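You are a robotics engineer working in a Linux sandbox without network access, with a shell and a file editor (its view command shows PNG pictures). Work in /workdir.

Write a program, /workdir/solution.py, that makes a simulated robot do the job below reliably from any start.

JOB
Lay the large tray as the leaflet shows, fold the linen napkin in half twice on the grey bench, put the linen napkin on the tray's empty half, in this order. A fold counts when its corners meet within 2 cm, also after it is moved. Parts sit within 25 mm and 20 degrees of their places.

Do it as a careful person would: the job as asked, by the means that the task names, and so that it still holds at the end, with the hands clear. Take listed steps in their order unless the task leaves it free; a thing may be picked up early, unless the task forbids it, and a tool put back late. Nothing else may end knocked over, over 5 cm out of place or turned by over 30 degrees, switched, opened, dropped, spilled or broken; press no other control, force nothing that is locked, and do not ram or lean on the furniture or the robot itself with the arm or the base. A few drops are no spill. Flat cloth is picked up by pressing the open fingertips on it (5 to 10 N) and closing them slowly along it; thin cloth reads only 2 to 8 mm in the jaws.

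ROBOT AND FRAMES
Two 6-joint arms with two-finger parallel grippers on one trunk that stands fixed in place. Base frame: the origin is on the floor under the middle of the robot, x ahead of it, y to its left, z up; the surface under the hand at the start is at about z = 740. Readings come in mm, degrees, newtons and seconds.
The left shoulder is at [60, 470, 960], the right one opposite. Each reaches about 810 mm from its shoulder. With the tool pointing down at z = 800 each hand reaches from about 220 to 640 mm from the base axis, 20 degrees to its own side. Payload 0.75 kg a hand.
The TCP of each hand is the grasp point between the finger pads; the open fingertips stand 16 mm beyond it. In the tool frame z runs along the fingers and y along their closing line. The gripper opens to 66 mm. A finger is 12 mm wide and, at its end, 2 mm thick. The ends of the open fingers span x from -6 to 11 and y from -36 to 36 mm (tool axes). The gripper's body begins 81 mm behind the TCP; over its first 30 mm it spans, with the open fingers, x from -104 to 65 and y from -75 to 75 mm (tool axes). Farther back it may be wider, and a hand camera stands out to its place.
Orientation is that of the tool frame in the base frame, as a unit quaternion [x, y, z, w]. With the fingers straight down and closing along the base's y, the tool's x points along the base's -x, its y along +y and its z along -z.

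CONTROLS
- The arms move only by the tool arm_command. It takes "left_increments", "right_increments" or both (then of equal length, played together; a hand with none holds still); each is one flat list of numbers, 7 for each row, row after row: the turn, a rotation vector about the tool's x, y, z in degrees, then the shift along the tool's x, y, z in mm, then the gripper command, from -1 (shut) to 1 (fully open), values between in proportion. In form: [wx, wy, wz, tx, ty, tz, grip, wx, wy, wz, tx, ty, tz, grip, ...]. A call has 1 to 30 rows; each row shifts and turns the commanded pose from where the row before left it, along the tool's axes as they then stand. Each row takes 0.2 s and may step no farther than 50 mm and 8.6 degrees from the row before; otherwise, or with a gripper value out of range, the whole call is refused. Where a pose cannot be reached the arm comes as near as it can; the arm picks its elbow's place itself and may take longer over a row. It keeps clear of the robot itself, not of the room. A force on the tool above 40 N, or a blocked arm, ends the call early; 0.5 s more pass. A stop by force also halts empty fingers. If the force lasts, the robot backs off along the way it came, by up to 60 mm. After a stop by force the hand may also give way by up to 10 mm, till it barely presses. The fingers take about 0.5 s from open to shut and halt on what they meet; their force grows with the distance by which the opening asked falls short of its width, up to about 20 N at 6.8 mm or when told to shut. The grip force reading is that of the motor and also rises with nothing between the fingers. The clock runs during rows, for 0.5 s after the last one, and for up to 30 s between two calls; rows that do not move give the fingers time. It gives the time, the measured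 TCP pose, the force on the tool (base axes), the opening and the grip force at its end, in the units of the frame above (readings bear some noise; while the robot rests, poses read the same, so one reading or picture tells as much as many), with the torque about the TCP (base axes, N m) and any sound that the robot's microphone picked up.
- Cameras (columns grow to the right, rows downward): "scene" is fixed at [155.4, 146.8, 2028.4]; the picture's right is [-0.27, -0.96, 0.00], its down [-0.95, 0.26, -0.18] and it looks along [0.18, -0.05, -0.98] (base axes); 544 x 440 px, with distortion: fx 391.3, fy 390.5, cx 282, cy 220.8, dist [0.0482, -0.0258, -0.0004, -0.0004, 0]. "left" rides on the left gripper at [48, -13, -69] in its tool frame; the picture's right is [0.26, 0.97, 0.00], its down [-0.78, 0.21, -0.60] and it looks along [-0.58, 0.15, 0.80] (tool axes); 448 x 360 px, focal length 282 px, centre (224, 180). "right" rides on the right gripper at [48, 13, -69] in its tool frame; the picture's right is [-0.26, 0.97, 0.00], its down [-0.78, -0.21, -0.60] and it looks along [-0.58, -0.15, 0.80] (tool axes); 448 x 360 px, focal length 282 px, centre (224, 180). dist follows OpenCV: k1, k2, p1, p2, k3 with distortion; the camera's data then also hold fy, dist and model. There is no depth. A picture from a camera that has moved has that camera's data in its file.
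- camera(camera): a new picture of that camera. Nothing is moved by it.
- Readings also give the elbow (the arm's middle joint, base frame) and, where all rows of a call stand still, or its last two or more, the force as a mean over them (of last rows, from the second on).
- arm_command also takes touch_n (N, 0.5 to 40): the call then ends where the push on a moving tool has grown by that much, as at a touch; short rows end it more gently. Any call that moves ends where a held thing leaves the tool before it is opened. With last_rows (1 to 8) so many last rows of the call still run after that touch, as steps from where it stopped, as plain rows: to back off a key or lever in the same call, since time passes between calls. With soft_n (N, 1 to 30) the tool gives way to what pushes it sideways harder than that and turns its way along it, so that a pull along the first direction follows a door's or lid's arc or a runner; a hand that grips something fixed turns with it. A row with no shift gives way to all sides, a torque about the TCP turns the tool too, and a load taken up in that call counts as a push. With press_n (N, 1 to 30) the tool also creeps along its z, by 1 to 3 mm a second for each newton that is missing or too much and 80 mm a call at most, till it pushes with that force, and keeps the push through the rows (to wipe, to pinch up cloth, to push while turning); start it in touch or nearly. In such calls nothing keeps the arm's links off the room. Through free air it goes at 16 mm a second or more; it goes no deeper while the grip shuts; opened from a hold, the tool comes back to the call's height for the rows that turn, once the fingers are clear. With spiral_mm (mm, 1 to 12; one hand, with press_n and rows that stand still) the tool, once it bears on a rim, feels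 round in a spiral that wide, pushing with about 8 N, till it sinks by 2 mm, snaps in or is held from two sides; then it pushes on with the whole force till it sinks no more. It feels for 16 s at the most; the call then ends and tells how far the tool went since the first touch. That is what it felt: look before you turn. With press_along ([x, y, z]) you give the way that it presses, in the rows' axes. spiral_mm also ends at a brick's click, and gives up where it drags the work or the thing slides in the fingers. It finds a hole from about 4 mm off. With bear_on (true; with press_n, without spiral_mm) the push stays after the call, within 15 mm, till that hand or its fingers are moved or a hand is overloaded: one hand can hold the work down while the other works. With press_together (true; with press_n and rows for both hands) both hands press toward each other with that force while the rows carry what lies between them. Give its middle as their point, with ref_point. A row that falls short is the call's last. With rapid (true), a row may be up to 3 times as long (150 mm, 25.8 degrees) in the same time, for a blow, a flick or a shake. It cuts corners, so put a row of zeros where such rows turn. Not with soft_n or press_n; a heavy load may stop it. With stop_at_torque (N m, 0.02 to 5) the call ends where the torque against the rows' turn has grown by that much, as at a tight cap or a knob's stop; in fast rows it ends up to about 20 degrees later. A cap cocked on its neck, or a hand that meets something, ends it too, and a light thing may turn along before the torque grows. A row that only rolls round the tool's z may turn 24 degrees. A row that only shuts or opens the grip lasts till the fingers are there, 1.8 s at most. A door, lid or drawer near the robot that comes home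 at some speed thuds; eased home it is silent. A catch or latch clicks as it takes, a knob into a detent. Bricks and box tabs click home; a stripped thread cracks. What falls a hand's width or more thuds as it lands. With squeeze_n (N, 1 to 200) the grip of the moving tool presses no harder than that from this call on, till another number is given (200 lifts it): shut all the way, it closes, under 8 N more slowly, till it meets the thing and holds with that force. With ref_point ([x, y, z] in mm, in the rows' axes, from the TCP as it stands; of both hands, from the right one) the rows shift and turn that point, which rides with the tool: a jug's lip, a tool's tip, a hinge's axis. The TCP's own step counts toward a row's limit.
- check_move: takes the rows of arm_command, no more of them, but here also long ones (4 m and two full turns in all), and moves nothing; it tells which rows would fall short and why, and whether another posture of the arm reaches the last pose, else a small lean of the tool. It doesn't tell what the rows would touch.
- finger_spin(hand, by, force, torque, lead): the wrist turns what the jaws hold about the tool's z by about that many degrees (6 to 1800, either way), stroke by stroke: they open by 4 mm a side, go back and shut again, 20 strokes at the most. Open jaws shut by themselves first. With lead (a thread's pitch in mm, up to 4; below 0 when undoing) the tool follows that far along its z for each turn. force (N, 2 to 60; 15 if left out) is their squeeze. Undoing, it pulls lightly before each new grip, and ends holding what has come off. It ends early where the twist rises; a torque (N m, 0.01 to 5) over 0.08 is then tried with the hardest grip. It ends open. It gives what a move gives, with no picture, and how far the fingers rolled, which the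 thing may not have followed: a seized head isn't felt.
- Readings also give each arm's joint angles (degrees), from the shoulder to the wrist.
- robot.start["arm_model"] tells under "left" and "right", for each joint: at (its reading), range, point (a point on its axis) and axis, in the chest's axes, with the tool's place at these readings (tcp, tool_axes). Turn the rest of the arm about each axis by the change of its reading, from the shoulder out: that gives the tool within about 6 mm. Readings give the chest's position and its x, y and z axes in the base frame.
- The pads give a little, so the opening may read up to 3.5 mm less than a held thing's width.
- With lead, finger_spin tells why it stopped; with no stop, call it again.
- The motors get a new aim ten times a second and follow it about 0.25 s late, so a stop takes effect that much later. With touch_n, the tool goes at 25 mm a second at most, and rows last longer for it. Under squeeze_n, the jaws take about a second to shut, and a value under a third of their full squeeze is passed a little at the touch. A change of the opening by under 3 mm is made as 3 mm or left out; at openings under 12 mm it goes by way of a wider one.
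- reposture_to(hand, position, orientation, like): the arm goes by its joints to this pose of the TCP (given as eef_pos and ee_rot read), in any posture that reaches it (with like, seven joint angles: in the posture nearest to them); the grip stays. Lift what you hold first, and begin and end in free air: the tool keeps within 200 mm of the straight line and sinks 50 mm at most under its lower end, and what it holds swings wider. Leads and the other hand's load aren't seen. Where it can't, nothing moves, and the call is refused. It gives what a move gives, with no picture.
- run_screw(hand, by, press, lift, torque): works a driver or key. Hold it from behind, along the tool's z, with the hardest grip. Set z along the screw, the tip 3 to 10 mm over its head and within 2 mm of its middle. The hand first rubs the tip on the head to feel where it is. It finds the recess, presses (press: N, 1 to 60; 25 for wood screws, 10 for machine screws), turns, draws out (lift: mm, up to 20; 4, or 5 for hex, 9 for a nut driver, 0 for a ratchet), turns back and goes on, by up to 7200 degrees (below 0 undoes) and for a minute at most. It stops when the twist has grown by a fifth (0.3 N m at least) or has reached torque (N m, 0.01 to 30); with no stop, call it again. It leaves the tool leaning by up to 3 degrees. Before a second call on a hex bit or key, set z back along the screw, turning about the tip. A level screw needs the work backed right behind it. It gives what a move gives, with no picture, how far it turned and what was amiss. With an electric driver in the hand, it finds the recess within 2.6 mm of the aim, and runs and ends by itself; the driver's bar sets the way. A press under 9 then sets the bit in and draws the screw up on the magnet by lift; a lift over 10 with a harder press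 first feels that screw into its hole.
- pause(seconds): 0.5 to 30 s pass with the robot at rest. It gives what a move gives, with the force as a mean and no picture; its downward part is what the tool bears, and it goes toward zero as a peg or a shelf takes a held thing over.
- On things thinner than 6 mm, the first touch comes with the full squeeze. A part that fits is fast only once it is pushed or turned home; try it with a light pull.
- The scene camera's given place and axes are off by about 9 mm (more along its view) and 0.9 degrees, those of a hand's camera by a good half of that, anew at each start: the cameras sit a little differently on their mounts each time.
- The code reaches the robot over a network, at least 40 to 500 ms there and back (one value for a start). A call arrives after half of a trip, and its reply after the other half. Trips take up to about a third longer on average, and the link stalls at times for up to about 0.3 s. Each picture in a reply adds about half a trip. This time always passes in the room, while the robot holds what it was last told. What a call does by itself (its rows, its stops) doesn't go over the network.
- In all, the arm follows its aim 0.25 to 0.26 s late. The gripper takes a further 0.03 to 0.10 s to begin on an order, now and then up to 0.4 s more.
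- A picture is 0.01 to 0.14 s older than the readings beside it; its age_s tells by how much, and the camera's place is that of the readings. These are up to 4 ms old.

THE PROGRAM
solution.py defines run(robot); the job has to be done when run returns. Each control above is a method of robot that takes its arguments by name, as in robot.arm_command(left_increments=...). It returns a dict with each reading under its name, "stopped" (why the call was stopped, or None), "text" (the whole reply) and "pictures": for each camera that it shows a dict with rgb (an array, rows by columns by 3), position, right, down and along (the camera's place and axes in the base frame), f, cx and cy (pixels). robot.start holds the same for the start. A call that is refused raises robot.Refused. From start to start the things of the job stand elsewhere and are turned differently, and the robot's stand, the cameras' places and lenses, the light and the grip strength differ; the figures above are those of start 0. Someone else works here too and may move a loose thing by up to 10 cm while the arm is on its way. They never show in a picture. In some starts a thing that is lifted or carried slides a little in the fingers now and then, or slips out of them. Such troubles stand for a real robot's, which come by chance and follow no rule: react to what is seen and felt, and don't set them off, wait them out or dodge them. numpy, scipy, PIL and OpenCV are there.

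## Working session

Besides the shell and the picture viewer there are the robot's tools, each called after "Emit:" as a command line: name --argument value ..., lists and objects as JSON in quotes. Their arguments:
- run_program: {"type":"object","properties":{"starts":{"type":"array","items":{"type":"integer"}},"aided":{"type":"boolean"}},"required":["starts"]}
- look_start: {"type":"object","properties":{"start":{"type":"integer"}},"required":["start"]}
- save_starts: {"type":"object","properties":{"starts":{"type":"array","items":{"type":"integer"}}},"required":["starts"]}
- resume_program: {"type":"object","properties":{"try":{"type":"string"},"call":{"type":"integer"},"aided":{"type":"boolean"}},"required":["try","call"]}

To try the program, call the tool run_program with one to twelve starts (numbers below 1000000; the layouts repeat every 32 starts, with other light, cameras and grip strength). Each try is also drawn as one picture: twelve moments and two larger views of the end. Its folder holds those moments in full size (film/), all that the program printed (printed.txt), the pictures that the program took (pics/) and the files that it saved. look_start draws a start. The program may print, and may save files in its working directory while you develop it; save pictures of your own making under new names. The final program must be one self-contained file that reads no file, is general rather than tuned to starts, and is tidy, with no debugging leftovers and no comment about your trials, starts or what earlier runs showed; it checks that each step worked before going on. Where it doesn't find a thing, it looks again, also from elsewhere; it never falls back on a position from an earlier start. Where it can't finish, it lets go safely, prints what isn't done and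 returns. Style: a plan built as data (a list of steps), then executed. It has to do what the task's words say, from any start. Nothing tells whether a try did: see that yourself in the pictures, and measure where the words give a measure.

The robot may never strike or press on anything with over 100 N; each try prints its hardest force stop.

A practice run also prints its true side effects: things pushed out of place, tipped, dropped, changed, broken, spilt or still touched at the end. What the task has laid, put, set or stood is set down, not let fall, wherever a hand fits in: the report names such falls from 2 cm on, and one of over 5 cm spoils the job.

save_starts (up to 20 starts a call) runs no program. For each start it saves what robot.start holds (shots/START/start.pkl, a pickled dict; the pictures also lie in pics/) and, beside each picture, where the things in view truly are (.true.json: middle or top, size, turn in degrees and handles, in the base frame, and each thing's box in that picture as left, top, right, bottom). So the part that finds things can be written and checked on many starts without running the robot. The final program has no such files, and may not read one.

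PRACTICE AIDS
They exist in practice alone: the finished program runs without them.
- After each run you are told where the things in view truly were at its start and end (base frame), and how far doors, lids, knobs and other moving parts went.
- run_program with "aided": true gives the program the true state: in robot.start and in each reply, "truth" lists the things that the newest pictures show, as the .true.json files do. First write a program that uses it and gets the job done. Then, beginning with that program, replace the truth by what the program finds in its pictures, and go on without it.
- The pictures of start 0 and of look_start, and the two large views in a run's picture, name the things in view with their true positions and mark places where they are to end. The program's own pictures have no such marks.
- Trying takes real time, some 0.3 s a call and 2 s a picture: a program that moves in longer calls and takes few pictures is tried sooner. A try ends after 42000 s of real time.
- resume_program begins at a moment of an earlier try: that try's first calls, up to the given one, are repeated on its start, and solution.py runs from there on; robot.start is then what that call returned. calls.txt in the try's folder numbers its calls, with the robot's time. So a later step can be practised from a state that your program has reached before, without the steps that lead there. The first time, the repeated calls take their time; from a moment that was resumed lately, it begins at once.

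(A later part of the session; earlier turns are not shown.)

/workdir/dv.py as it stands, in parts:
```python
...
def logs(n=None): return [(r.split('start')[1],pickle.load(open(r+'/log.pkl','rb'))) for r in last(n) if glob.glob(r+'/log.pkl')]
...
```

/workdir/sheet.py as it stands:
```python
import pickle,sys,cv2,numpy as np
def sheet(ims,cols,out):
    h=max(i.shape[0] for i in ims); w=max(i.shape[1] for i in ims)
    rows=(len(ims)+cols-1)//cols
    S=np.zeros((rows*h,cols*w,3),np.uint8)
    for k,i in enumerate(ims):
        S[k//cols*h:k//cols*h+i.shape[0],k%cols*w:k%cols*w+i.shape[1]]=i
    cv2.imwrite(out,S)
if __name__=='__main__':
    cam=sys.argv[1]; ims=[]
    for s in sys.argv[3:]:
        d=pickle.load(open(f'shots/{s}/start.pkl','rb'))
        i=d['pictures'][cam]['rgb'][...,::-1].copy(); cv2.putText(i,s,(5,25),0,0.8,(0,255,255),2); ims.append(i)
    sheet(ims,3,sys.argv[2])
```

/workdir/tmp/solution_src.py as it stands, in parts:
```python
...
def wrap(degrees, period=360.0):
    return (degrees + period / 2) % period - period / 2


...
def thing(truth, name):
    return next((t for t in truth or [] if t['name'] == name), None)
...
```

```bash
cd /workdir && cat exp27.py lib2.py dv.py vw.py; for n in 4 7; do echo == $n; grep -vE '^pic|^CAL|^calib' runs/028_start$n/notes.txt | cut -c1-200 | head -60; done
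```

```text
def lays(xs, ys, kinds): return A([(x, y, *k) for x in xs for y in ys for k in kinds], float)
def report(rig, tag, c, f, ahead):
    u = np.cross(Z, ahead); note('REL', tag, I((c - f) @ ahead), I((c - f) @ u), I(c[:, 2] - 740))
@dev
def run(robot):
    rig = setup(robot); n = rig.start_no; l, r = rig.arms
    v = [0, 1, 32, 33, 64, 65, 96, 97, 128, 129, 11, 43].index(n)
    w1, force, w2 = [40, 36, 40, 44][(v + v // 4) % 4], 11, [46, 52, 60][v // 4]; glide, taut, low = [85, 115][(v // 2) % 2], [1, 4][(v + v // 2 + v // 4) % 2], [9, 13][v % 2]
    note('variant', w1, w2, glide, taut, low)
    rig.travel({a: (vec(400, a.side * 250, 960), tool(-a.side * 60)) for a in rig.arms})
    tray, front, blocks = scene_blocks(rig); c = at_height(cloth(rig), 740); goal = tray + Y * 83
    f1, f2 = Fold(124, w1, 60, 7), Fold(50, w2, glide, low)
    def second(middles, angles, aheads):
        e = [f2.pinch_eases(a, middles, angles + 90, blocks).max(1) for a in rig.arms]; return np.minimum(*e), np.zeros(len(angles))
    f1.plan(rig, c.mean(0), 90 + wrap(heading(c[0] - c[1]) - 90, 90), lays(range(360, 461, 15), range(20, 240, 20), [(a, -1) for a in (5, 15, 25, 35)]), blocks, front, second)
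    d = polar(f1.angle - 90); held = f1.take(rig, force); snap(rig, 'shut1', 'left', 'right'); c = cloth(rig)
    note('REL asym1', *[round((c[i] + c[j] - 2 * tip_of(a.pose)) @ d) for a, i, j in ((l, 0, 3), (r, 1, 2))])
    if len(held) < 2: raise Trouble('missed')
    f1.hang(rig); snap(rig, 'hang1', 'right'); note('REL widths', l.width, r.width)
    f1.lay(rig); mid = f1.end - f1.ahead * 48; u = polar(f1.end_angle); q = A([mid + u * a * 140 + f1.ahead * b * 70 for a, b in ((1, -1), (-1, -1), (-1, 1), (1, 1))]); pretend(rig, q[[0, 1, 1, 0]], q)
    c = view(rig, 'end1', mid); o = outline(rig)
    u = unit(at_height(c[0] + c[3] - c[1] - c[2], 0)); across = np.cross(Z, u); m = at_height(c.mean(0), 740)
    crease, free = np.sort((o - m) @ across)[2:].mean(), np.sort((c - m) @ across)[2:].mean()
    note('RESULT1', I(gap(c[[0, 1]], c[[3, 2]])), 'width', round(crease), 'length', I(gap(c[[0, 3]], c[[1, 2]])), thing(rig.truth, 'linen napkin')['lies_open'])
    f2 = Fold(48, w2, glide, low, taut)
    def third(middles, angles, aheads):
        e = [r.slack(*tip_pose((middles + aheads * k + Z * z)[:, None], leaning(aheads, lean)[:, None] @ tool(heading(aheads)[:, None] + 90 * np.sign(aheads[:, :1]), vec(10, 20, 30, 40)))) for k, z, lean in ((35, 0, 5), (60, 35, 15))]
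        e = np.min(e, 0).max(1) + 2
        return e, -np.abs(wrap(heading(aheads) + 90)) / 40
    f2.plan(rig, m + across * (free + 13 + 48), heading(across), lays(range(380, 481, 15), range(-40, 120, 20), [(75, 1), (90, 1)]), blocks, front, third)
    held = f2.take(rig, force); snap(rig, 'shut2', 'left', 'right'); c = cloth(rig); note('REL asym2', *[round((c[i] + c[j] - 2 * tip_of(r.pose)) @ u) for i, j in ((0, 1), (3, 2))])
    if len(held) < 2: raise Trouble('missed')
    f2.hang(rig); snap(rig, 'hang2', 'right'); note('REL widths', l.width, r.width)
    f2.lay(rig); mid = f2.end - f2.ahead * 44; q = square(mid, f2.end_angle, 140); pretend(rig, q[[2] * 4], q)
    c = view(rig, 'end2', mid); o = at_height(outline(rig), 740)
    note('RESULT2', spread(c), thing(rig.truth, 'linen napkin')['lies_open'])
    d = f2.ahead; m = o.mean(0); edge = m + d * np.sort((o - m) @ d)[2:].mean(); s, w = 34, 44
    path, e = carry_path(r, edge - d * (s - w / 2), d, goal - Y * 36, blocks[1:])
    if e < 2: raise Trouble('carry')
    r.grip = w / 33 - 1; rig.travel({l: (vec(400, 330, 960), tool(-60)), r: (path[0][0] + Z * 70, path[0][1])})
    pinch(rig, {r: (path[0][0] + Z * 2, path[0][1])}, w, 5); snap(rig, 'shut3', 'right')
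    rig.follow({r: path[1:]}, step=16); snap(rig, 'laid3', 'right'); note('REL carried', spread(cloth(rig)), r.width)
    rig.jaws([r], 16); p, m = path[-1]; rig.follow({r: [(p - Y * 22 + Z * 4, m), (p - Y * 22 + Z * 80, m)]}, step=10)
    r.grip = 1; rig.travel({r: viewpoint(r, goal, 280, 0, 5)}, rest=2); snap(rig, 'end3', 'right'); c = cloth(rig); t = thing(rig.truth, 'linen napkin')
    note('RESULT3', spread(c), I(A(t['centre']) - goal), t['lies_open'])
A = np.array
def outline(rig): return np.array(thing(rig.truth, 'linen napkin')['corners'])
def view(rig, tag, c):
    rig.left.grip = rig.right.grip = 1
    rig.travel({a: viewpoint(a, at_height(c, 740) + Y * a.side * 30, 280, heading(c - a.shoulder), 5) for a in rig.arms}, rest=2); snap(rig, tag, 'left', 'right')
    return cloth(rig, tag)
def spread(c): return round(np.linalg.norm(c[:, None] - c, axis=2).max())
def scene_blocks(rig):
    snap(rig, 'start', 'scene'); T = rig.truth
    tray = A(thing(T, 'large wooden tray')['centre']); front = tray[0] - 190
    return tray, front, [Block(tray, 0, (266, 381), 756, 70), Block(A(thing(T, 'green saucer')['centre']), 0, (153, 153), 761, 76), Block(A(thing(T, 'green cup')['centre']), 0, (130, 130), 803, 65)]
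def I(v): return np.round(v).astype(int)
def pretend(rig, own, out=None):
    if __name__ == 'sol': t = thing(rig.truth, 'linen napkin'); t['own_corners'] = A(own, float).tolist(); t['corners'] = A(own if out is None else out, float).tolist()
import glob,sys,time
src=''.join(open(f).read() for f in sorted(glob.glob('src/[a-y]_*.py')))
src=src.replace('__CAL__','{}').replace('__STATE__','None')
exec(compile(src,'solution_src','exec'))
open('tmp/solution_src.py','w').write(src)
from sheet import sheet
def load(run): return pickle.load(open(sorted(glob.glob(f'runs/{run}*'))[0]+'/log.pkl','rb'))
def arm_of(l,name=None):
    a=Arm.__new__(Arm); a.__dict__.update(l['arms'][name or l['cam']]); return a
def view_of(l):
    v=View(l['pic'])
    if l['cam']=='scene': return v.shifted(l['scene_error'])
    a=arm_of(l); return a.calibrated(v,a.angles,a.errors)
def canvas(v,sc=1):
    return cv2.resize(v.rgb[...,::-1].astype(np.uint8),None,fx=sc,fy=sc,interpolation=cv2.INTER_CUBIC)
def dots(im,px,col=(0,0,255),sc=1,r=1):
    for p in np.reshape(px,(-1,2)):
        if np.all(np.abs(p)<3000): cv2.circle(im,tuple(np.int32(((p+.5)*sc-.5)*16)),int(r*16),col,-1,cv2.LINE_AA,4)
def last(n=None):
    n=n or sorted(glob.glob('runs/*/log.pkl'))[-1].split('/')[1][:3]
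    return sorted(glob.glob(f'runs/{n}*'),key=lambda r:int(r.split('start')[1].split('_')[0]))
def logs(n=None): return [(r.split('start')[1],pickle.load(open(r+'/log.pkl','rb'))) for r in last(n) if glob.glob(r+'/log.pkl')]
def tile(l,sc,label=''):
    im=l['pic']['rgb'][...,::-1].copy()
    im=cv2.rotate(im,cv2.ROTATE_180) if l['cam']!='scene' else cv2.resize(im,(448,360),interpolation=cv2.INTER_AREA)
    im=cv2.resize(im,None,fx=sc,fy=sc,interpolation=cv2.INTER_AREA if sc<1 else cv2.INTER_CUBIC)
    cv2.putText(im,f"{label} {l['cam'][0]} {l['tag']}",(4,14),0,0.45,(0,255,255),1,cv2.LINE_AA); return im
# vw.py run|- starts|- cols scale sel...   sel: index, a:b, tag or tag/cam-letter
from dv import *
run,starts,cols,sc,*sel=sys.argv[1:]; ims=[]
for s,L in logs(None if run=='-' else run):
    if starts!='-' and s not in starts.split(','): continue
    idx=[]
    for q in sel or [':']:
        if ':' in q: a,b=q.split(':'); idx+=list(range(len(L)))[int(a) if a else None:int(b) if b else None]
        elif q.lstrip('-').isdigit(): idx.append(int(q)%len(L))
        else:
            t,c=(q.split('/')+[''])[:2]; idx+=[i for i,l in enumerate(L) if l['tag'].startswith(t) and l['cam'].startswith(c)]
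    ims+=[tile(L[i],float(sc),f'{s}:{i}') for i in sorted(set(idx))]
sheet(ims,int(cols),'tmp/a.png')
== 4
unseen leaflet
unseen leaflet
unseen sugar holder
unseen sugar holder
bring saucer [359. 208. 740.] -117.0 goal [ 473. -553.  748.] off 769.49 0.0
plan saucer right [ 473. -553.  748.] 240 ease 7.37 tool [-0.04, 0.76, -0.64] [0.0, 0.77, -0.64]
REL shut [[359.0, 212.0, 753.0], -118.0, 3, [738.0, 767.0]]
shut r t=84.1 pos [364.4 142.  767. ] lag [-2.8 -1.2 -9.4] [-0.7  0.6 -0.2] F [ -7.8 -11.2   5.3] w 4.6 g 30.8 stop None
REL over [[463.0, -538.0, 799.0], -120.0, 5, [780.0, 819.0]]
over r t=95.5 pos [ 474.8 -610.2  801.8] lag [-1.7 -0.6 -5.3] [0.4 0.6 0. ] F [-10.5   8.6   1.8] w 4.6 g 31.0 stop None
REL down [[463.0, -549.0, 760.0], -120.0, 2, [747.0, 773.0]]
down r t=98.5 pos [ 475.3 -619.   771.9] lag [0.9 0.2 4.9] [-0.5 -0.5  0.2] F [10.1 -7.2 -3.4] w 4.6 g 30.6 stop None
bring saucer [ 463. -550.  748.] -120.0 goal [ 473. -553.  748.] off 10.44 0.0
RESULT saucer 107.2
bring cup [544.9 238.7 740. ] -72.0 goal [ 463. -550.  752.] off 792.93 108.0
plan cup left [430.   0. 740.] -72.0 ease 26.56 tool [0.12, -0.19, -0.97] [0.12, -0.19, -0.97]
REL shut [[559.0, 215.0, 775.0], -68.0, 2, [742.0, 809.0]]
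shut l t=127.8 pos [521.9 276.3 796.3] lag [ 0.5 -1.6 -3.4] [-0.1  0.3 -0.2] F [-3.2  1.9  1.1] w 3.5 g 30.5 stop None
REL over [[439.0, -17.0, 795.0], -68.0, 0, [764.0, 827.0]]
over l t=135.6 pos [404.3  42.6 819.9] lag [-1.1 -0.3 -6.6] [ 0.6  0.4 -0.1] F [-8.7 10.7 -1. ] w 3.5 g 31.1 stop None
REL down [[438.0, -21.0, 773.0], -68.0, 2, [739.0, 806.0]]
down l t=138.1 pos [403.8  39.2 796.1] lag [ -3.1   3.2 -10.8] [ 0.8  0.8 -0. ] F [-0.  -0.7  1.4] w 3.5 g 30.9 stop None
bring cup [431.8  -5.7 740. ] -68.0 goal [ 463. -550.  752.] off 545.19 112.0
plan cup right [ 463. -550.  752.] 180.0 ease 9.48 tool [0.21, -0.09, -0.97] [-0.16, -0.16, -0.97]
REL shut [[435.0, -31.0, 773.0], -79.0, 3, [738.0, 807.0]]
shut r t=164.4 pos [388.7  11.8 790.3] lag [-0.9 -3.5 -8.1] [-0.9  0.5 -0. ] F [-2.6 -3.7  1.5] w 3.5 g 31.2 stop None
REL over [[439.0, -542.0, 811.0], 169.0, 1, [778.0, 843.0]]
over r t=174.7 pos [ 496.9 -508.8  829.1] lag [-0.3 -0.7 -5.1] [ 0.1  0.7 -0.4] F [-12.1   0.9  -2.6] w 3.5 g 31.0 stop None
REL down [[438.0, -553.0, 791.0], 169.0, 3, [756.0, 826.0]]
down r t=177.2 pos [ 495.8 -519.5  809. ] lag [-4.5 -1.3 -8.4] [-0.1  1.1 -0.1] F [3.3 0.3 1. ] w 3.5 g 31.2 stop None
bring cup [ 456.2 -557.1  753. ] 169.0 goal [ 463. -550.  752.] off 9.87 11.0
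RESULT cup 186.1
bring sugar sachet [ 649. -346.  740.] -2.0 goal [ 359. -549.  748.] off 353.99 88.0
plan sugar sachet right [430.   0. 740.] 298.0 ease 10.21 tool [0.57, -0.02, -0.82] [-0.27, 0.51, -0.82]
REL shut [[649.0, -354.0, 781.0], -93.0, 90, [745.0, 817.0]]
shut r t=204.7 pos [ 647.9 -346.2  811.9] lag [-0.8 -1.8 -7.1] [-0.3  0.5 -0. ] F [-9.1 -2.2  2.5] w 49.6 g 3.6 stop None
REL over [[430.0, -8.0, 778.0], -153.0, 23, [762.0, 794.0]]
over r t=212.6 pos [442.2 -27.5 793.3] lag [-0.3  1.9  7. ] [ 0.4 -0.4 -0.1] F [14.2 11.2 -4. ] w 49.6 g 3.6 stop None
REL down [[431.0, -1.0, 753.0], -152.0, 17, [740.0, 766.0]]
down r t=215.4 pos [443.9 -21.6 766. ] lag [-0.2  0.1 -6.7] [-0.1  0.2 -0.1] F [-11.9  -9.4   4.2] w 49.6 g 3.6 stop None
bring sugar sachet [431.  -3. 740.] -63.0 goal [ 359. -549.  748.] off 550.73 27.0
plan sugar sachet right [430.   0. 740.] -63.0 ease 10.77 tool [-0.26, 0.51, -0.82] [-0.26, 0.51, -0.82]
REL shut [[433.0, -1.0, 743.0], -153.0, 1, [740.0, 746.0]]
shut r t=238.9 pos [446.2 -24.2 758.4] lag [-2.7 -1.1 -7.5] [-0.7  0.6  0.4] F [-9.  -7.2  3.1] w 49.3 g 6.4 stop None
REL over [[430.0, -4.0, 788.0], -154.0, 0, [785.0, 791.0]]
over r t=244.5 pos [443.3 -26.9 803.1] lag [-1.7  0.3 -5.8] [-0.4  0.4  0.2] F [-11.   -8.3   2.7] w 49.3 g 6.9 stop None
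REL down [[430.0, -1.0, 743.0], -154.0, 0, [740.0, 746.0]]
down r t=247.6 pos [442.5 -23.9 757.6] lag [-1.4  1.  -6.7] [-0.1  0.2  0.1] F [-10.7  -9.2   5.1] w 49.3 g 6.5 stop None
bring sugar sachet [429.  -5. 740.] -63.0 goal [ 359. -549.  748.] off 548.49 27.0
plan sugar sachet right [430.   0. 740.] -63.0 ease 10.77 tool [-0.26, 0.51, -0.82] [-0.26, 0.51, -0.82]
REL shut [[431.0, -3.0, 743.0], -154.0, 0, [740.0, 746.0]]
shut r t=273.9 pos [444.4 -27.6 756.3] lag [-3.6 -1.2 -7. ] [-0.4  0.3  0.1] F [-6.  -5.   2.5] w 49.6 g 5.0 stop None
REL over [[427.0, 0.0, 788.0], -154.0, 1, [786.0, 791.0]]
over r t=279.9 pos [440.9 -25.3 801.5] lag [-2.1  0.3 -6.9] [-0.4  0.6  0.2] F [-8.6 -8.2  2.2] w 49.6 g 4.6 stop None
REL down [[429.0, 1.0, 746.0], -154.0, 0, [744.0, 749.0]]
down r t=282.9 pos [443.1 -23.3 759.3] lag [-0.7  0.4 -6.7] [-0.1  0.2 -0. ] F [-10.5  -8.3   3.6] w 49.6 g 4.7 stop None
bring sugar sachet [430.   1. 740.] -64.0 goal [ 359. -549.  748.] off 554.56 26.0
plan sugar sachet left [430.   0. 740.] -64.0 ease 18.83 tool [0.19, -0.38, -0.91] [0.19, -0.38, -0.91]
REL shut [[428.0, -2.0, 743.0], -154.0, 0, [740.0, 746.0]]
shut l t=312.6 pos [418.6  20.5 759.7] lag [-1.3  1.2 -6.8] [ 0.9  0.5 -0.1] F [-1.9  2.3  3.1] w 49.3 g 6.1 stop None
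== 7
unseen leaflet
unseen leaflet
unseen sugar holder
bring saucer [338. 184. 740.] -86.0 goal [ 473. -603.  748.] off 798.49 0.0
plan saucer right [ 473. -603.  748.] 270 ease 6.05 tool [-0.05, 0.76, -0.64] [0.0, 0.77, -0.64]
REL shut [[339.0, 189.0, 754.0], -88.0, 5, [734.0, 774.0]]
shut r t=74.5 pos [343.2 118.5 765.4] lag [-1.2 -0.7 -7.8] [-0.5  0.3 -0.3] F [-4.6 -6.6  4.9] w 6.1 g 25.3 stop None
REL over [[472.0, -594.0, 798.0], -94.0, 5, [780.0, 815.0]]
over r t=87.1 pos [ 472.7 -665.8  800. ] lag [-1.8 -0.3 -5.6] [ 0.4  0.5 -0. ] F [-10.8  10.6   2.1] w 4.5 g 24.9 stop None
REL down [[470.0, -599.0, 763.0], -92.0, 7, [740.0, 786.0]]
down r t=89.5 pos [ 472.9 -668.2  773.8] lag [1.1 0.1 5.2] [-0.6 -0.4  0.2] F [ 6.5 -7.7 -2.7] w 5.4 g 25.0 stop None
bring saucer [ 469. -600.  748.] -92.0 goal [ 473. -603.  748.] off 5.0 0.0
RESULT saucer 97.1
bring cup [510.8 101.9 740. ] -37.0 goal [ 469. -600.  752.] off 703.17 143.0
plan cup right [ 469. -600.  752.] 180.0 ease 5.58 tool [0.25, 0.56, -0.79] [0.14, -0.6, -0.79]
REL shut [[530.0, 93.0, 773.0], -36.0, 2, [739.0, 807.0]]
shut r t=119.2 pos [461.8 110.  792.5] lag [-0.4 -0.8 -5.8] [-0.4 -0.1  0.1] F [ -8.7 -10.5   2.1] w 6.2 g 24.4 stop None
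REL over [[455.0, -591.0, 811.0], -179.0, 1, [778.0, 844.0]]
over r t=129.3 pos [ 507.3 -570.7  829. ] lag [-0.6 -1.2 -5.3] [ 0.   0.7 -0.2] F [-9.4 -0.2 -0.6] w 6.2 g 25.8 stop None
REL down [[459.0, -598.0, 789.0], -180.0, 3, [755.0, 823.0]]
down r t=131.2 pos [ 511.3 -576.9  806.7] lag [ 0.6 -0.6 -5.5] [0.  0.3 0. ] F [-8.1 -0.2  0.6] w 6.2 g 25.4 stop None
bring cup [ 474.5 -600.   755. ] -180.0 goal [ 469. -600.  752.] off 5.5 0.0
RESULT cup 138.9
bring sugar sachet [ 629. -354.  740.] 10.0 goal [ 359. -599.  748.] off 364.59 80.0
plan sugar sachet right [430.   0. 740.] 280.0 ease 12.15 tool [0.42, 0.07, -0.91] [-0.1, 0.56, -0.82]
REL shut [[629.0, -356.0, 781.0], -80.0, 90, [745.0, 817.0]]
shut r t=152.6 pos [ 626.1 -355.3  812.4] lag [-0.1 -1.2 -6.3] [-0.1  0.4 -0. ] F [-7.5 -1.1  2. ] w 49.6 g 6.2 stop None
REL over [[437.0, 0.0, 778.0], -170.0, 32, [757.0, 800.0]]
over r t=159.6 pos [434.  -31.5 793.1] lag [-0.4  1.5  7. ] [ 0.4 -0.4 -0.1] F [11.1  7.5 -4.9] w 49.6 g 6.4 stop None
REL down [[439.0, 8.0, 755.0], -170.0, 20, [740.0, 770.0]]
down r t=161.8 pos [436.  -24.8 764.4] lag [-0.7  0.8 -6.7] [-0.2  0.2  0. ] F [-7.9 -6.5  4. ] w 49.4 g 5.9 stop None
bring sugar sachet [440.   6. 740.] -80.0 goal [ 359. -599.  748.] off 610.4 10.0
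plan sugar sachet left [430.   0. 740.] -80.0 ease 21.65 tool [0.07, -0.42, -0.91] [0.07, -0.42, -0.91]
REL shut [[448.0, 2.0, 743.0], -170.0, 1, [740.0, 746.0]]
shut l t=188.0 pos [437.   29.  759.5] lag [-1.5  0.  -6.3] [0.3 0.4 0.2] F [-8.1  7.8  2.8] w 49.8 g 2.9 stop None
REL over [[436.0, 0.0, 781.0], -170.0, 0, [778.0, 784.0]]
over l t=192.8 pos [424.9  27.3 798. ] lag [-0.4 -1.1  6.8] [-0.4 -0.5 -0.1] F [10.2 -9.9 -3.8] w 49.8 g 3.5 stop None
REL down [[438.0, -5.0, 749.0], -170.0, 2, [746.0, 753.0]]
down l t=195.1 pos [426.8  22.3 765. ] lag [-3.7  1.7 -9.8] [ 0.6  0.6 -0.1] F [-1.6  1.6  3.4] w 49.8 g 3.8 stop None
bring sugar sachet [438.  -5. 740.] -80.0 goal [ 359. -599.  748.] off 599.23 10.0
plan sugar sachet right [ 359. -599.  748.] 270.0 ease 1.2 tool [-0.07, 0.42, -0.91] [0.0, 0.42, -0.91]
REL shut [[466.0, 5.0, 743.0], -177.0, 0, [740.0, 745.0]]
shut r t=222.9 pos [444.  -24.3 763.7] lag [ 0.5 -3.5 -7. ] [-0.3  0.3  0.1] F [-5.1 -4.1  6.3] w 0.0 g 19.5 stop None
bring sugar sachet [479.  -2. 740.] -85.0 goal [ 359. -599.  748.] off 608.94 5.0
plan sugar sachet right [ 359. -599.  748.] 270.0 ease 1.2 tool [-0.04, 0.42, -0.91] [0.0, 0.42, -0.91]
REL shut [[508.0, 6.0, 743.0], -180.0, 0, [740.0, 745.0]]
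shut r t=244.0 pos [482.9 -22.7 763.3] lag [ 0.7 -4.4 -6.8] [-0.5  0.2 -0.1] F [-4.1 -3.   5.7] w 0.0 g 19.3 stop None
bring sugar sachet [519.  -2. 740.] -86.0 goal [ 359. -599.  748.] off 618.07 4.0
plan sugar sachet right [ 359. -599.  748.] 270.0 ease 1.25 tool [-0.04, 0.57, -0.82] [0.0, 0.57, -0.82]
REL shut [[519.0, -13.0, 777.0], 171.0, 117, [740.0, 813.0]]
shut r t=265.0 pos [523.3 -28.  759.7] lag [-0.6 -1.8 -3.8] [0.  0.4 0. ] F [-3.8 -2.8  4.8] w 1.8 g 5.3 stop None
bring sugar sachet [501. -48. 740.] -104.0 goal [ 359. -599.  748.] off 569.0 14.0
plan sugar sachet right [ 359. -599.  748.] 270.0 ease 1.25 tool [0.14, 0.56, -0.82] [0.0, 0.57, -0.82]
REL shut [[511.0, -43.0, 744.0], 164.0, 179, [741.0, 746.0]]
shut r t=283.0 pos [494.7 -71.5 759.6] lag [ 2.  -2.2 -3. ] [ 0.2  0.  -0.3] F [-6.7 -4.4  7.1] w 49.4 g 6.4 stop None
REL over [[364.0, -593.0, 795.0], 178.0, 179, [792.0, 798.0]]
over r t=293.2 pos [ 357.9 -622.1  808.8] lag [-0.9 -0.8 -4.1] [0.4 0.4 0.1] F [-4.7  7.   2.5] w 49.4 g 6.1 stop None
REL down [[366.0, -598.0, 754.0], 179.0, 175, [748.0, 760.0]]
down r t=295.6 pos [ 359.6 -627.4  765.7] lag [ 0.2 -1.1 -4.7] [ 0.2  0.2 -0.2] F [-5.2  5.3  5. ] w 49.4 g 6.0 stop None
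bring sugar sachet [ 366. -598.  748.] -91.0 goal [ 359. -599.  748.] off 7.07 1.0
```

```bash
cd /workdir && python3 vw.py 028 7 6 0.6 : && for n in 15 9 2; do echo == $n; grep -vE '^pic|^CAL|^calib|^unseen' runs/028_start$n/notes.txt | cut -c1-160 | head -42; done
```

```text
== 15
bring saucer [418. 281. 740.] 174.0 goal [ 473. -403.  748.] off 686.21 0.0
plan saucer left [410.  20. 740.] 174.0 ease 10.29 tool [-0.08, -0.76, -0.64] [-0.08, -0.76, -0.64]
REL shut [[418.0, 276.0, 754.0], 175.0, 5, [734.0, 775.0]]
shut l t=82.0 pos [424.1 346.8 766.3] lag [0.9 0.2 3. ] [ 0.4 -0.   0.7] F [ 3.6  0.9 -0.9] w 5.7 g 30.8 stop None
REL over [[410.0, 22.0, 793.0], 176.0, 4, [774.0, 812.0]]
over l t=87.5 pos [415.9  92.  800. ] lag [-0.3 -0.8 -6.2] [0.3 0.5 0.1] F [-6.3  4.3  1.3] w 4.3 g 31.3 stop None
REL down [[416.0, 15.0, 757.0], 177.0, 10, [731.0, 784.0]]
down l t=90.3 pos [421.   82.9 773.6] lag [-0.9 -0.3 -6.7] [ 0.5  0.3 -0.1] F [-6.3  5.7  6.8] w 4.8 g 30.7 stop None
bring saucer [415.  28. 740.] 178.0 goal [ 473. -403.  748.] off 434.89 0.0
plan saucer right [ 473. -403.  748.] 180 ease 7.67 tool [-0.15, 0.65, -0.74] [-0.17, 0.65, -0.74]
REL shut [[414.0, 33.0, 752.0], 178.0, 2, [738.0, 767.0]]
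shut r t=122.6 pos [430.9 -33.2 766.1] lag [-1.8 -0.1 -7.1] [-0.2  0.3  0. ] F [-8.4 -6.8  4.6] w 7.1 g 31.2 stop None
REL over [[465.0, -389.0, 800.0], 180.0, 2, [787.0, 813.0]]
over r t=131.2 pos [ 488.7 -464.3  808.5] lag [-1.1 -1.1 -5.2] [0.2 0.7 0. ] F [-11.6   4.2   2.2] w 4.2 g 30.9 stop None
REL down [[464.0, -393.0, 759.0], -179.0, 1, [747.0, 771.0]]
down r t=134.8 pos [ 489.6 -465.   775. ] lag [0.5 0.5 4.8] [-0.4 -0.5  0.1] F [11.1 -4.7 -2.7] w 5.5 g 30.8 stop None
bring saucer [ 464. -393.  748.] -179.0 goal [ 473. -403.  748.] off 13.45 0.0
plan saucer right [ 473. -403.  748.] 180 ease 14.29 tool [0.19, 0.74, -0.64] [0.2, 0.74, -0.64]
REL shut [[465.0, -389.0, 760.0], -179.0, 2, [745.0, 775.0]]
shut r t=157.3 pos [ 448.8 -458.3  772.7] lag [-1.6  1.   1.1] [0.  0.1 0.5] F [ 4.4 -3.  -0.4] w 5.3 g 31.3 stop None
REL over [[471.0, -402.0, 806.0], 179.0, 2, [792.0, 819.0]]
over r t=162.8 pos [ 454.4 -468.8  811.6] lag [-0.6 -0.8 -4.4] [0.4 0.6 0. ] F [-4.3  1.7  0.9] w 4.6 g 30.9 stop None
REL down [[472.0, -403.0, 763.0], 180.0, 6, [741.0, 785.0]]
down r t=165.5 pos [ 456.8 -468.2  776.9] lag [-0.1  0.5  4.1] [-0.4 -0.3  0.1] F [ 5.1 -4.6 -3.4] w 5.2 g 31.1 stop None
bring saucer [ 471. -404.  748.] -180.0 goal [ 473. -403.  748.] off 2.24 0.0
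RESULT saucer 175.1
bring cup [699.8 170.5 740. ] 86.0 goal [ 471. -404.  752.] off 618.44 94.0
plan cup left [410.  20. 740.] 86.0 ease 11.1 tool [0.52, -0.32, -0.79] [0.52, -0.32, -0.79]
REL shut [[709.0, 184.0, 775.0], 78.0, 6, [735.0, 815.0]]
shut l t=194.9 pos [665.1 139.  792.2] lag [-1.6 -1.1 -6.5] [ 0.2  0.3 -0.4] F [-13.9   8.5   2.2] w 4.3 g 31.4 stop None
REL over [[424.0, 37.0, 772.0], 75.0, 1, [740.0, 805.0]]
over l t=202.6 pos [374.4  -6.9 816.8] lag [-1.   0.1  6.5] [-0.3 -0.3 -0. ] F [ 5.2 -7.5 -6.9] w 3.4 g 30.6 stop None
REL down [[427.0, 29.0, 774.0], 75.0, 4, [737.0, 812.0]]
down l t=205.1 pos [375.4 -15.9 813.3] lag [-1.5  2.2 -9.7] [ 0.8  0.4 -0.1] F [-4.6  6.6  9.9] w 3.4 g 31.3 stop None
bring cup [409.5  14.9 740. ] 59.0 goal [ 471. -404.  752.] off 423.35 121.0
plan cup right [ 471. -404.  752.] 180.0 ease 9.52 tool [0.22, -0.0, -0.97] [-0.11, 0.19, -0.97]
REL shut [[422.0, 29.0, 772.0], 60.0, 1, [739.0, 805.0]]
shut r t=232.7 pos [362.9  17.7 795.7] lag [ 1.  -1.7 -5.8] [-0.5  0.3 -0. ] F [-3.5 -6.2  2. ] w 4.5 g 31.4 stop None
REL over [[447.0, -392.0, 801.0], 179.0, 4, [764.0, 839.0]]
over r t=243.6 pos [ 492.6 -434.7  833.4] lag [-0.1 -1.5 -5.1] [-0.1  0.6  0.1] F [-12.6   3.8  -0.1] w 4.2 g 31.8 stop None
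REL down [[451.0, -406.0, 782.0], 180.0, 4, [745.0, 818.0]]
down r t=246.2 pos [ 496.1 -448.2  814.5] lag [-4.4 -1.4 -8.6] [-0.1  1.1  0. ] F [-3.1  1.7 13.1] w 4.2 g 30.9 stop None
== 9
bring saucer [356. 323. 740.] -86.0 goal [ 473. -403.  748.] off 735.37 0.0
plan saucer left [410.  20. 740.] -86.0 ease 10.29 tool [-0.34, -0.69, -0.64] [-0.34, -0.69, -0.64]
REL shut [[354.0, 318.0, 754.0], -86.0, 5, [734.0, 774.0]]
shut l t=26.1 pos [385.4 381.6 765.3] lag [ 0.6 -0.3  2.8] [-0.  -0.7 -0.3] F [ 4.1  1.  -0.9] w 6.8 g 20.4 stop None
REL over [[405.0, 20.0, 788.0], -88.0, 4, [769.0, 807.0]]
over l t=34.3 pos [438.3  85.  796.9] lag [-0.6 -1.2 -6.4] [0.2 0.5 0.1] F [-9.9  5.7  2.4] w 4.9 g 19.8 stop None
REL down [[409.0, 18.0, 755.0], -89.0, 7, [732.0, 779.0]]
down l t=37.3 pos [442.   80.2 769.1] lag [ 3.5 -2.9  8. ] [-0.4 -1.1 -0. ] F [-2.   2.4 -1.2] w 6.1 g 20.1 stop None
bring saucer [411.  24. 740.] -88.0 goal [ 473. -403.  748.] off 431.48 0.0
plan saucer right [ 473. -403.  748.] 270 ease 7.67 tool [-0.02, 0.67, -0.74] [0.0, 0.67, -0.74]
REL shut [[409.0, 30.0, 754.0], -87.0, 4, [735.0, 772.0]]
shut r t=63.7 pos [415.9 -39.3 766.7] lag [-1.6 -0.8 -7.6] [-0.5  0.1  0.3] F [-6.1 -6.   4.8] w 8.0 g 19.4 stop None
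REL over [[464.0, -396.0, 802.0], -85.0, 4, [785.0, 819.0]]
over r t=72.5 pos [ 472.9 -465.8  809.9] lag [-0.9 -1.  -4.8] [0.3 0.6 0. ] F [-8.7  5.1  2. ] w 4.6 g 20.1 stop None
REL down [[465.0, -400.0, 761.0], -84.0, 4, [744.0, 778.0]]
down r t=76.4 pos [ 473.8 -467.9  775.2] lag [0.2 0.4 4.4] [-0.4 -0.4  0.1] F [ 9.8 -5.1 -2.5] w 7.2 g 20.7 stop None
bring saucer [ 465. -401.  748.] -84.0 goal [ 473. -403.  748.] off 8.25 0.0
RESULT saucer 86.3
bring cup [660.5 195.9 740. ] -74.0 goal [ 465. -401.  752.] off 628.05 106.0
plan cup left [410.  20. 740.] -74.0 ease 10.46 tool [0.22, 0.0, -0.97] [0.22, 0.0, -0.97]
REL shut [[661.0, 178.0, 772.0], -78.0, 2, [738.0, 806.0]]
shut l t=108.8 pos [615.  195.3 796.5] lag [ 0.4  0.9 -5.4] [ 0.   0.1 -0. ] F [-4.8  2.4  3.7] w 3.4 g 20.1 stop None
REL over [[411.0, 6.0, 788.0], -77.0, 4, [751.0, 825.0]]
over l t=117.1 pos [362.9  23.  820.9] lag [-1.  -0.  -6.2] [ 0.6  0.2 -0.1] F [-6.2  9.8 -2.1] w 3.4 g 20.3 stop None
REL down [[413.0, -2.0, 773.0], -77.0, 3, [737.0, 808.0]]
down l t=119.6 pos [363.9  16.1 802.8] lag [ -3.1   3.1 -10.4] [ 1.   0.5 -0.1] F [ 0.9 -2.1  7.7] w 3.4 g 19.9 stop None
bring cup [407.6  14.1 740. ] -78.0 goal [ 465. -401.  752.] off 419.09 102.0
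plan cup right [ 465. -401.  752.] 180.0 ease 9.52 tool [0.2, 0.1, -0.97] [0.06, -0.22, -0.97]
REL shut [[408.0, -3.0, 772.0], -78.0, 1, [739.0, 805.0]]
shut r t=146.7 pos [366.4  -7.8 795.6] lag [ 1.1 -0.3 -5.9] [-0.1  0.1 -0.2] F [ -7.  -10.8   1.8] w 4.6 g 20.0 stop None
REL over [[435.0, -399.0, 810.0], -180.0, 1, [777.0, 843.0]]
over r t=154.9 pos [ 446.7 -351.8  834.4] lag [ 0.2 -0.7 -4.6] [-0.2  0.6 -0.4] F [-7.7 -2.6 -2.1] w 4.6 g 20.2 stop None
REL down [[444.0, -403.0, 787.0], 180.0, 1, [754.0, 819.0]]
down r t=157.7 pos [ 455.8 -356.5  810.8] lag [-3.8 -3.  -7.8] [-0.5  1.  -0.1] F [0.7 1.1 3.3] w 4.6 g 19.9 stop None
bring cup [ 461.5 -404.   755. ] -180.0 goal [ 465. -401.  752.] off 4.61 0.0
RESULT cup 167.8
bring sugar sachet [ 629. -223.  740.] 15.0 goal [ 359. -399.  748.] off 322.3 75.0
plan sugar sachet right [430.   0. 740.] 255.0 ease 6.02 tool [0.55, 0.15, -0.82] [0.11, 0.41, -0.91]
REL shut [[629.0, -222.0, 781.0], -75.0, 90, [745.0, 817.0]]
shut r t=187.3 pos [ 625.8 -223.   812.2] lag [-1.3 -1.5 -8. ] [-0.2  0.2  0. ] F [-10.7  -5.1   2.4] w 49.8 g 5.7 stop None
REL over [[424.0, -11.0, 773.0], 165.0, 33, [752.0, 795.0]]
over r t=198.7 pos [424.1 -29.3 797.5] lag [-0.7  1.6  6.8] [ 0.6 -0.4 -0.1] F [ 9.7  9.4 -5.2] w 49.8 g 5.6 stop None
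== 2
bring saucer [366. 304. 740.] -102.0 goal [ 473. -403.  748.] off 715.05 0.0
plan saucer left [410.  20. 740.] -102.0 ease 10.29 tool [-0.16, -0.75, -0.64] [-0.16, -0.75, -0.64]
REL shut [[365.0, 300.0, 754.0], -103.0, 4, [735.0, 772.0]]
shut l t=68.5 pos [379.3 370.9 766.5] lag [-0.2 -0.1  3. ] [ 0.3 -0.5 -0.3] F [ 5.8  1.7 -1.1] w 5.6 g 28.5 stop None
REL over [[403.0, 14.0, 784.0], -108.0, 4, [767.0, 802.0]]
over l t=75.8 pos [421.2  88.  796.1] lag [-0.4 -0.9 -6.3] [0.3 0.5 0.1] F [-8.3  5.2  2.5] w 4.8 g 27.8 stop None
REL down [[411.0, 15.0, 754.0], -108.0, 4, [735.0, 773.0]]
down l t=78.2 pos [426.5  84.3 769.4] lag [-1.  -0.4 -6.8] [ 0.4  0.3 -0.1] F [-7.2  5.5  5.3] w 4.8 g 27.9 stop None
bring saucer [410.  16. 740.] -109.0 goal [ 473. -403.  748.] off 423.71 0.0
plan saucer right [ 473. -403.  748.] 240 ease 7.67 tool [-0.13, 0.66, -0.74] [0.0, 0.67, -0.74]
REL shut [[410.0, 22.0, 753.0], -110.0, 3, [738.0, 768.0]]
shut r t=104.9 pos [425.  -46.3 765.9] lag [-1.  -0.7 -7.1] [-0.6  0.4 -0.1] F [-7.7 -6.5  5. ] w 7.0 g 27.5 stop None
REL over [[474.0, -392.0, 804.0], -123.0, 2, [789.0, 818.0]]
over r t=112.9 pos [ 471.4 -466.   805.6] lag [-1.  -0.9 -4.9] [0.3 0.6 0. ] F [-7.3  3.9  0.5] w 4.4 g 27.8 stop None
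REL down [[475.0, -397.0, 763.0], -121.0, 6, [743.0, 782.0]]
down r t=116.0 pos [ 474.7 -468.1  776.2] lag [0.2 0.4 4.5] [-0.4 -0.5  0.1] F [ 8.3 -5.4 -2.5] w 6.4 g 28.1 stop None
bring saucer [ 475. -398.  748.] -120.0 goal [ 473. -403.  748.] off 5.39 0.0
RESULT saucer 126.1
bring cup [660.1 280.5 740. ] 149.0 goal [ 475. -398.  752.] off 703.31 31.0
plan cup left [410.  20. 740.] 149.0 ease 17.24 tool [0.22, 0.05, -0.97] [0.22, 0.05, -0.97]
REL shut [[646.0, 294.0, 772.0], 157.0, 3, [737.0, 807.0]]
shut l t=142.3 pos [613.7 268.1 793.8] lag [-0.1  1.7 -5.6] [0.3 0.6 0.1] F [-8.5  3.   2.4] w 4.2 g 28.2 stop None
REL over [[401.0, 38.0, 774.0], 159.0, 4, [737.0, 811.0]]
over l t=149.4 pos [365.6  12.5 821.6] lag [-1.1  0.  -6.4] [ 0.6  0.2 -0. ] F [-8.2 13.4 -0.7] w 3.6 g 27.9 stop None
REL down [[408.0, 31.0, 774.0], 157.0, 25, [709.0, 839.0]]
down l t=151.3 pos [362.    2.1 801.7] lag [-1.3 -1.3 -6.7] [0.1 0.3 0. ] F [-6.9  8.3  6.8] w 4.0 g 27.4 stop None
bring cup [421.8  21.6 740. ] 141.0 goal [ 475. -398.  752.] off 422.97 39.0
plan cup right [ 475. -398.  752.] 180.0 ease 9.52 tool [0.22, 0.02, -0.97] [0.16, 0.16, -0.97]
REL shut [[415.0, 32.0, 772.0], 141.0, 1, [739.0, 805.0]]
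shut r t=175.0 pos [376.6  18.7 796.9] lag [ 1.2 -0.3 -5.5] [-0.3  0.   0.1] F [ -7.  -11.4   1.5] w 4.8 g 27.7 stop None
REL over [[462.0, -394.0, 812.0], -179.0, 2, [778.0, 846.0]]
over r t=182.1 pos [ 437.8 -428.6  833.8] lag [ 0.5 -0.5 -4.2] [ 0.1  0.7 -0.1] F [-8.4  0.9 -1.2] w 4.8 g 27.5 stop None
REL down [[467.0, -397.0, 787.0], -179.0, 2, [753.0, 821.0]]
down r t=184.0 pos [ 442.1 -431.6  809.5] lag [-4.9  0.5 -7.7] [-0.2  1.1  0.3] F [ 0.4 -1.1  5.5] w 4.8 g 28.2 stop None
bring cup [ 483.5 -396.7  752. ] -179.0 goal [ 475. -398.  752.] off 8.59 1.0
RESULT cup 194.9
bring sugar sachet [ 629. -267.  740.] 6.0 goal [ 359. -399.  748.] off 300.54 84.0
plan sugar sachet right [ 359. -399.  748.] 90.0 ease 2.96 tool [0.57, 0.06, -0.82] [-0.0, -0.57, -0.82]
REL shut [[629.0, -265.0, 781.0], -84.0, 90, [745.0, 817.0]]
shut r t=208.8 pos [ 626.2 -268.   810.4] lag [-0.5 -1.  -7. ] [-0.1  0.3 -0. ] F [-8.9 -4.2  2.6] w 49.6 g 4.7 stop None
REL over [[363.0, -399.0, 799.0], 0.0, 26, [781.0, 818.0]]
over r t=215.9 pos [ 358.8 -371.3  810.8] lag [0.  0.7 3.7] [ 0.4 -0.6  0.2] F [ 7.6  4.7 -4.3] w 49.6 g 4.7 stop None
```

View /workdir/tmp/a.png

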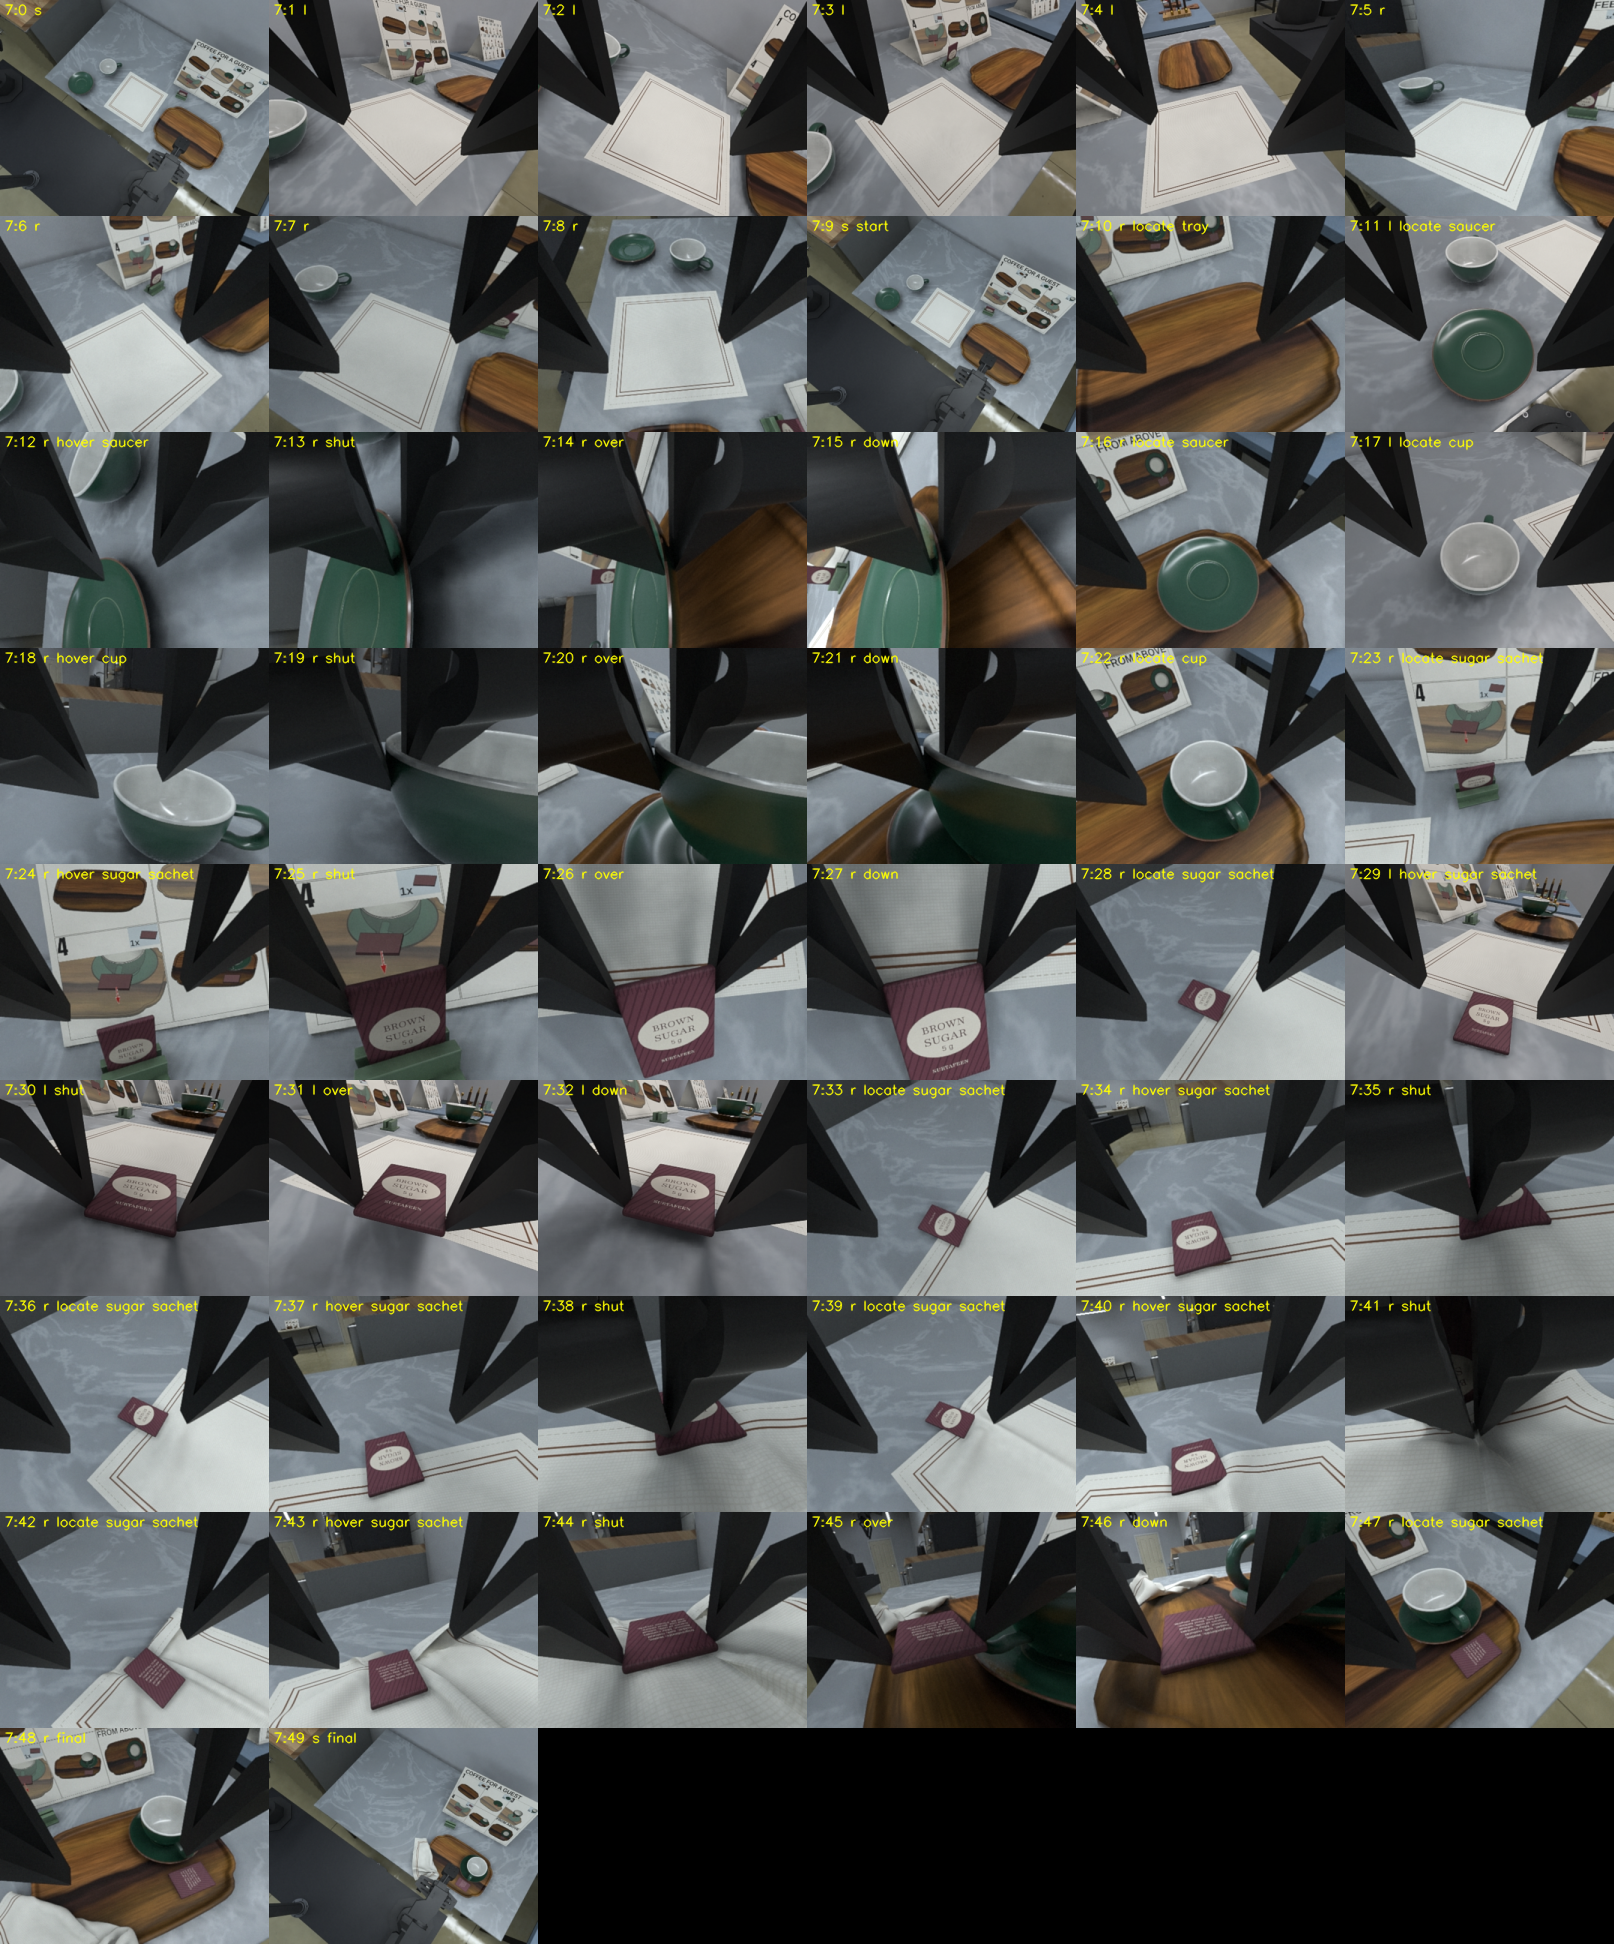

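```bash
cd /workdir && cat > an11.py <<'E'
from dv import *
for s,L in logs(sys.argv[1]):
    prev={}; out=[]; cur=''
    for i,l in enumerate(L):
        if l['tag'].startswith(('locate','hover')): cur=l['tag']
        for n in ('linen napkin','large wooden tray','green cup','green saucer'):
            t=thing(l['truth'],n)
            if not t: continue
            if n=='linen napkin': v=np.array(t['own_corners']); d=np.abs(v-prev.get(n,v)).max()
            else: v=np.r_[t['centre'][:2],t['yaw']]; d=np.abs(np.r_[(v-prev.get(n,v))[:2],wrap((v-prev.get(n,v))[2])]).max()
            if d>5 and n.split()[-1] not in cur: out.append(f"{i}:{l['tag']}({cur[-6:]}) {n.split()[-1]} {d:.0f}")
            prev[n]=v
    print(s,'; '.join(out))
E
python3 an11.py 028; python3 vw.py 028 15 6 0.6 22:46
```

```text
0 7:locate saucer(saucer) napkin 12
1 7:locate saucer(saucer) napkin 13; 27:over(sachet) cup 20
2 25:over(er cup) napkin 79; 26:down(er cup) napkin 19; 27:locate cup(te cup) napkin 7
3 
4 37:down(sachet) napkin 46; 38:locate sugar sachet(sachet) napkin 23; 70:shut(sachet) napkin 10
5 7:locate saucer(saucer) napkin 9; 27:over(sachet) cup 18
6 35:shut(sachet) napkin 12
7 35:shut(sachet) napkin 34; 36:locate sugar sachet(sachet) napkin 16; 38:shut(sachet) napkin 32; 39:locate sugar sachet(sachet) napkin 15; 41:shut(sachet) napkin 40; 42:locate sugar sachet(sachet) napkin 80; 44:shut(sachet) napkin 17; 45:over(sachet) napkin 442
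8 
9 7:locate saucer(saucer) napkin 8; 10:over(saucer) napkin 7; 28:down(sachet) napkin 11; 31:shut(sachet) napkin 9; 34:locate sugar sachet(sachet) napkin 8; 61:over(sachet) napkin 6; 65:shut(sachet) napkin 11; 68:final(sachet) napkin 8
11 7:locate saucer(saucer) napkin 13; 27:over(sachet) cup 15
15 16:locate saucer(saucer) napkin 19; 30:over(er cup) napkin 154; 35:over(er cup) tray 37; 35:over(er cup) saucer 83; 36:down(er cup) saucer 25
```

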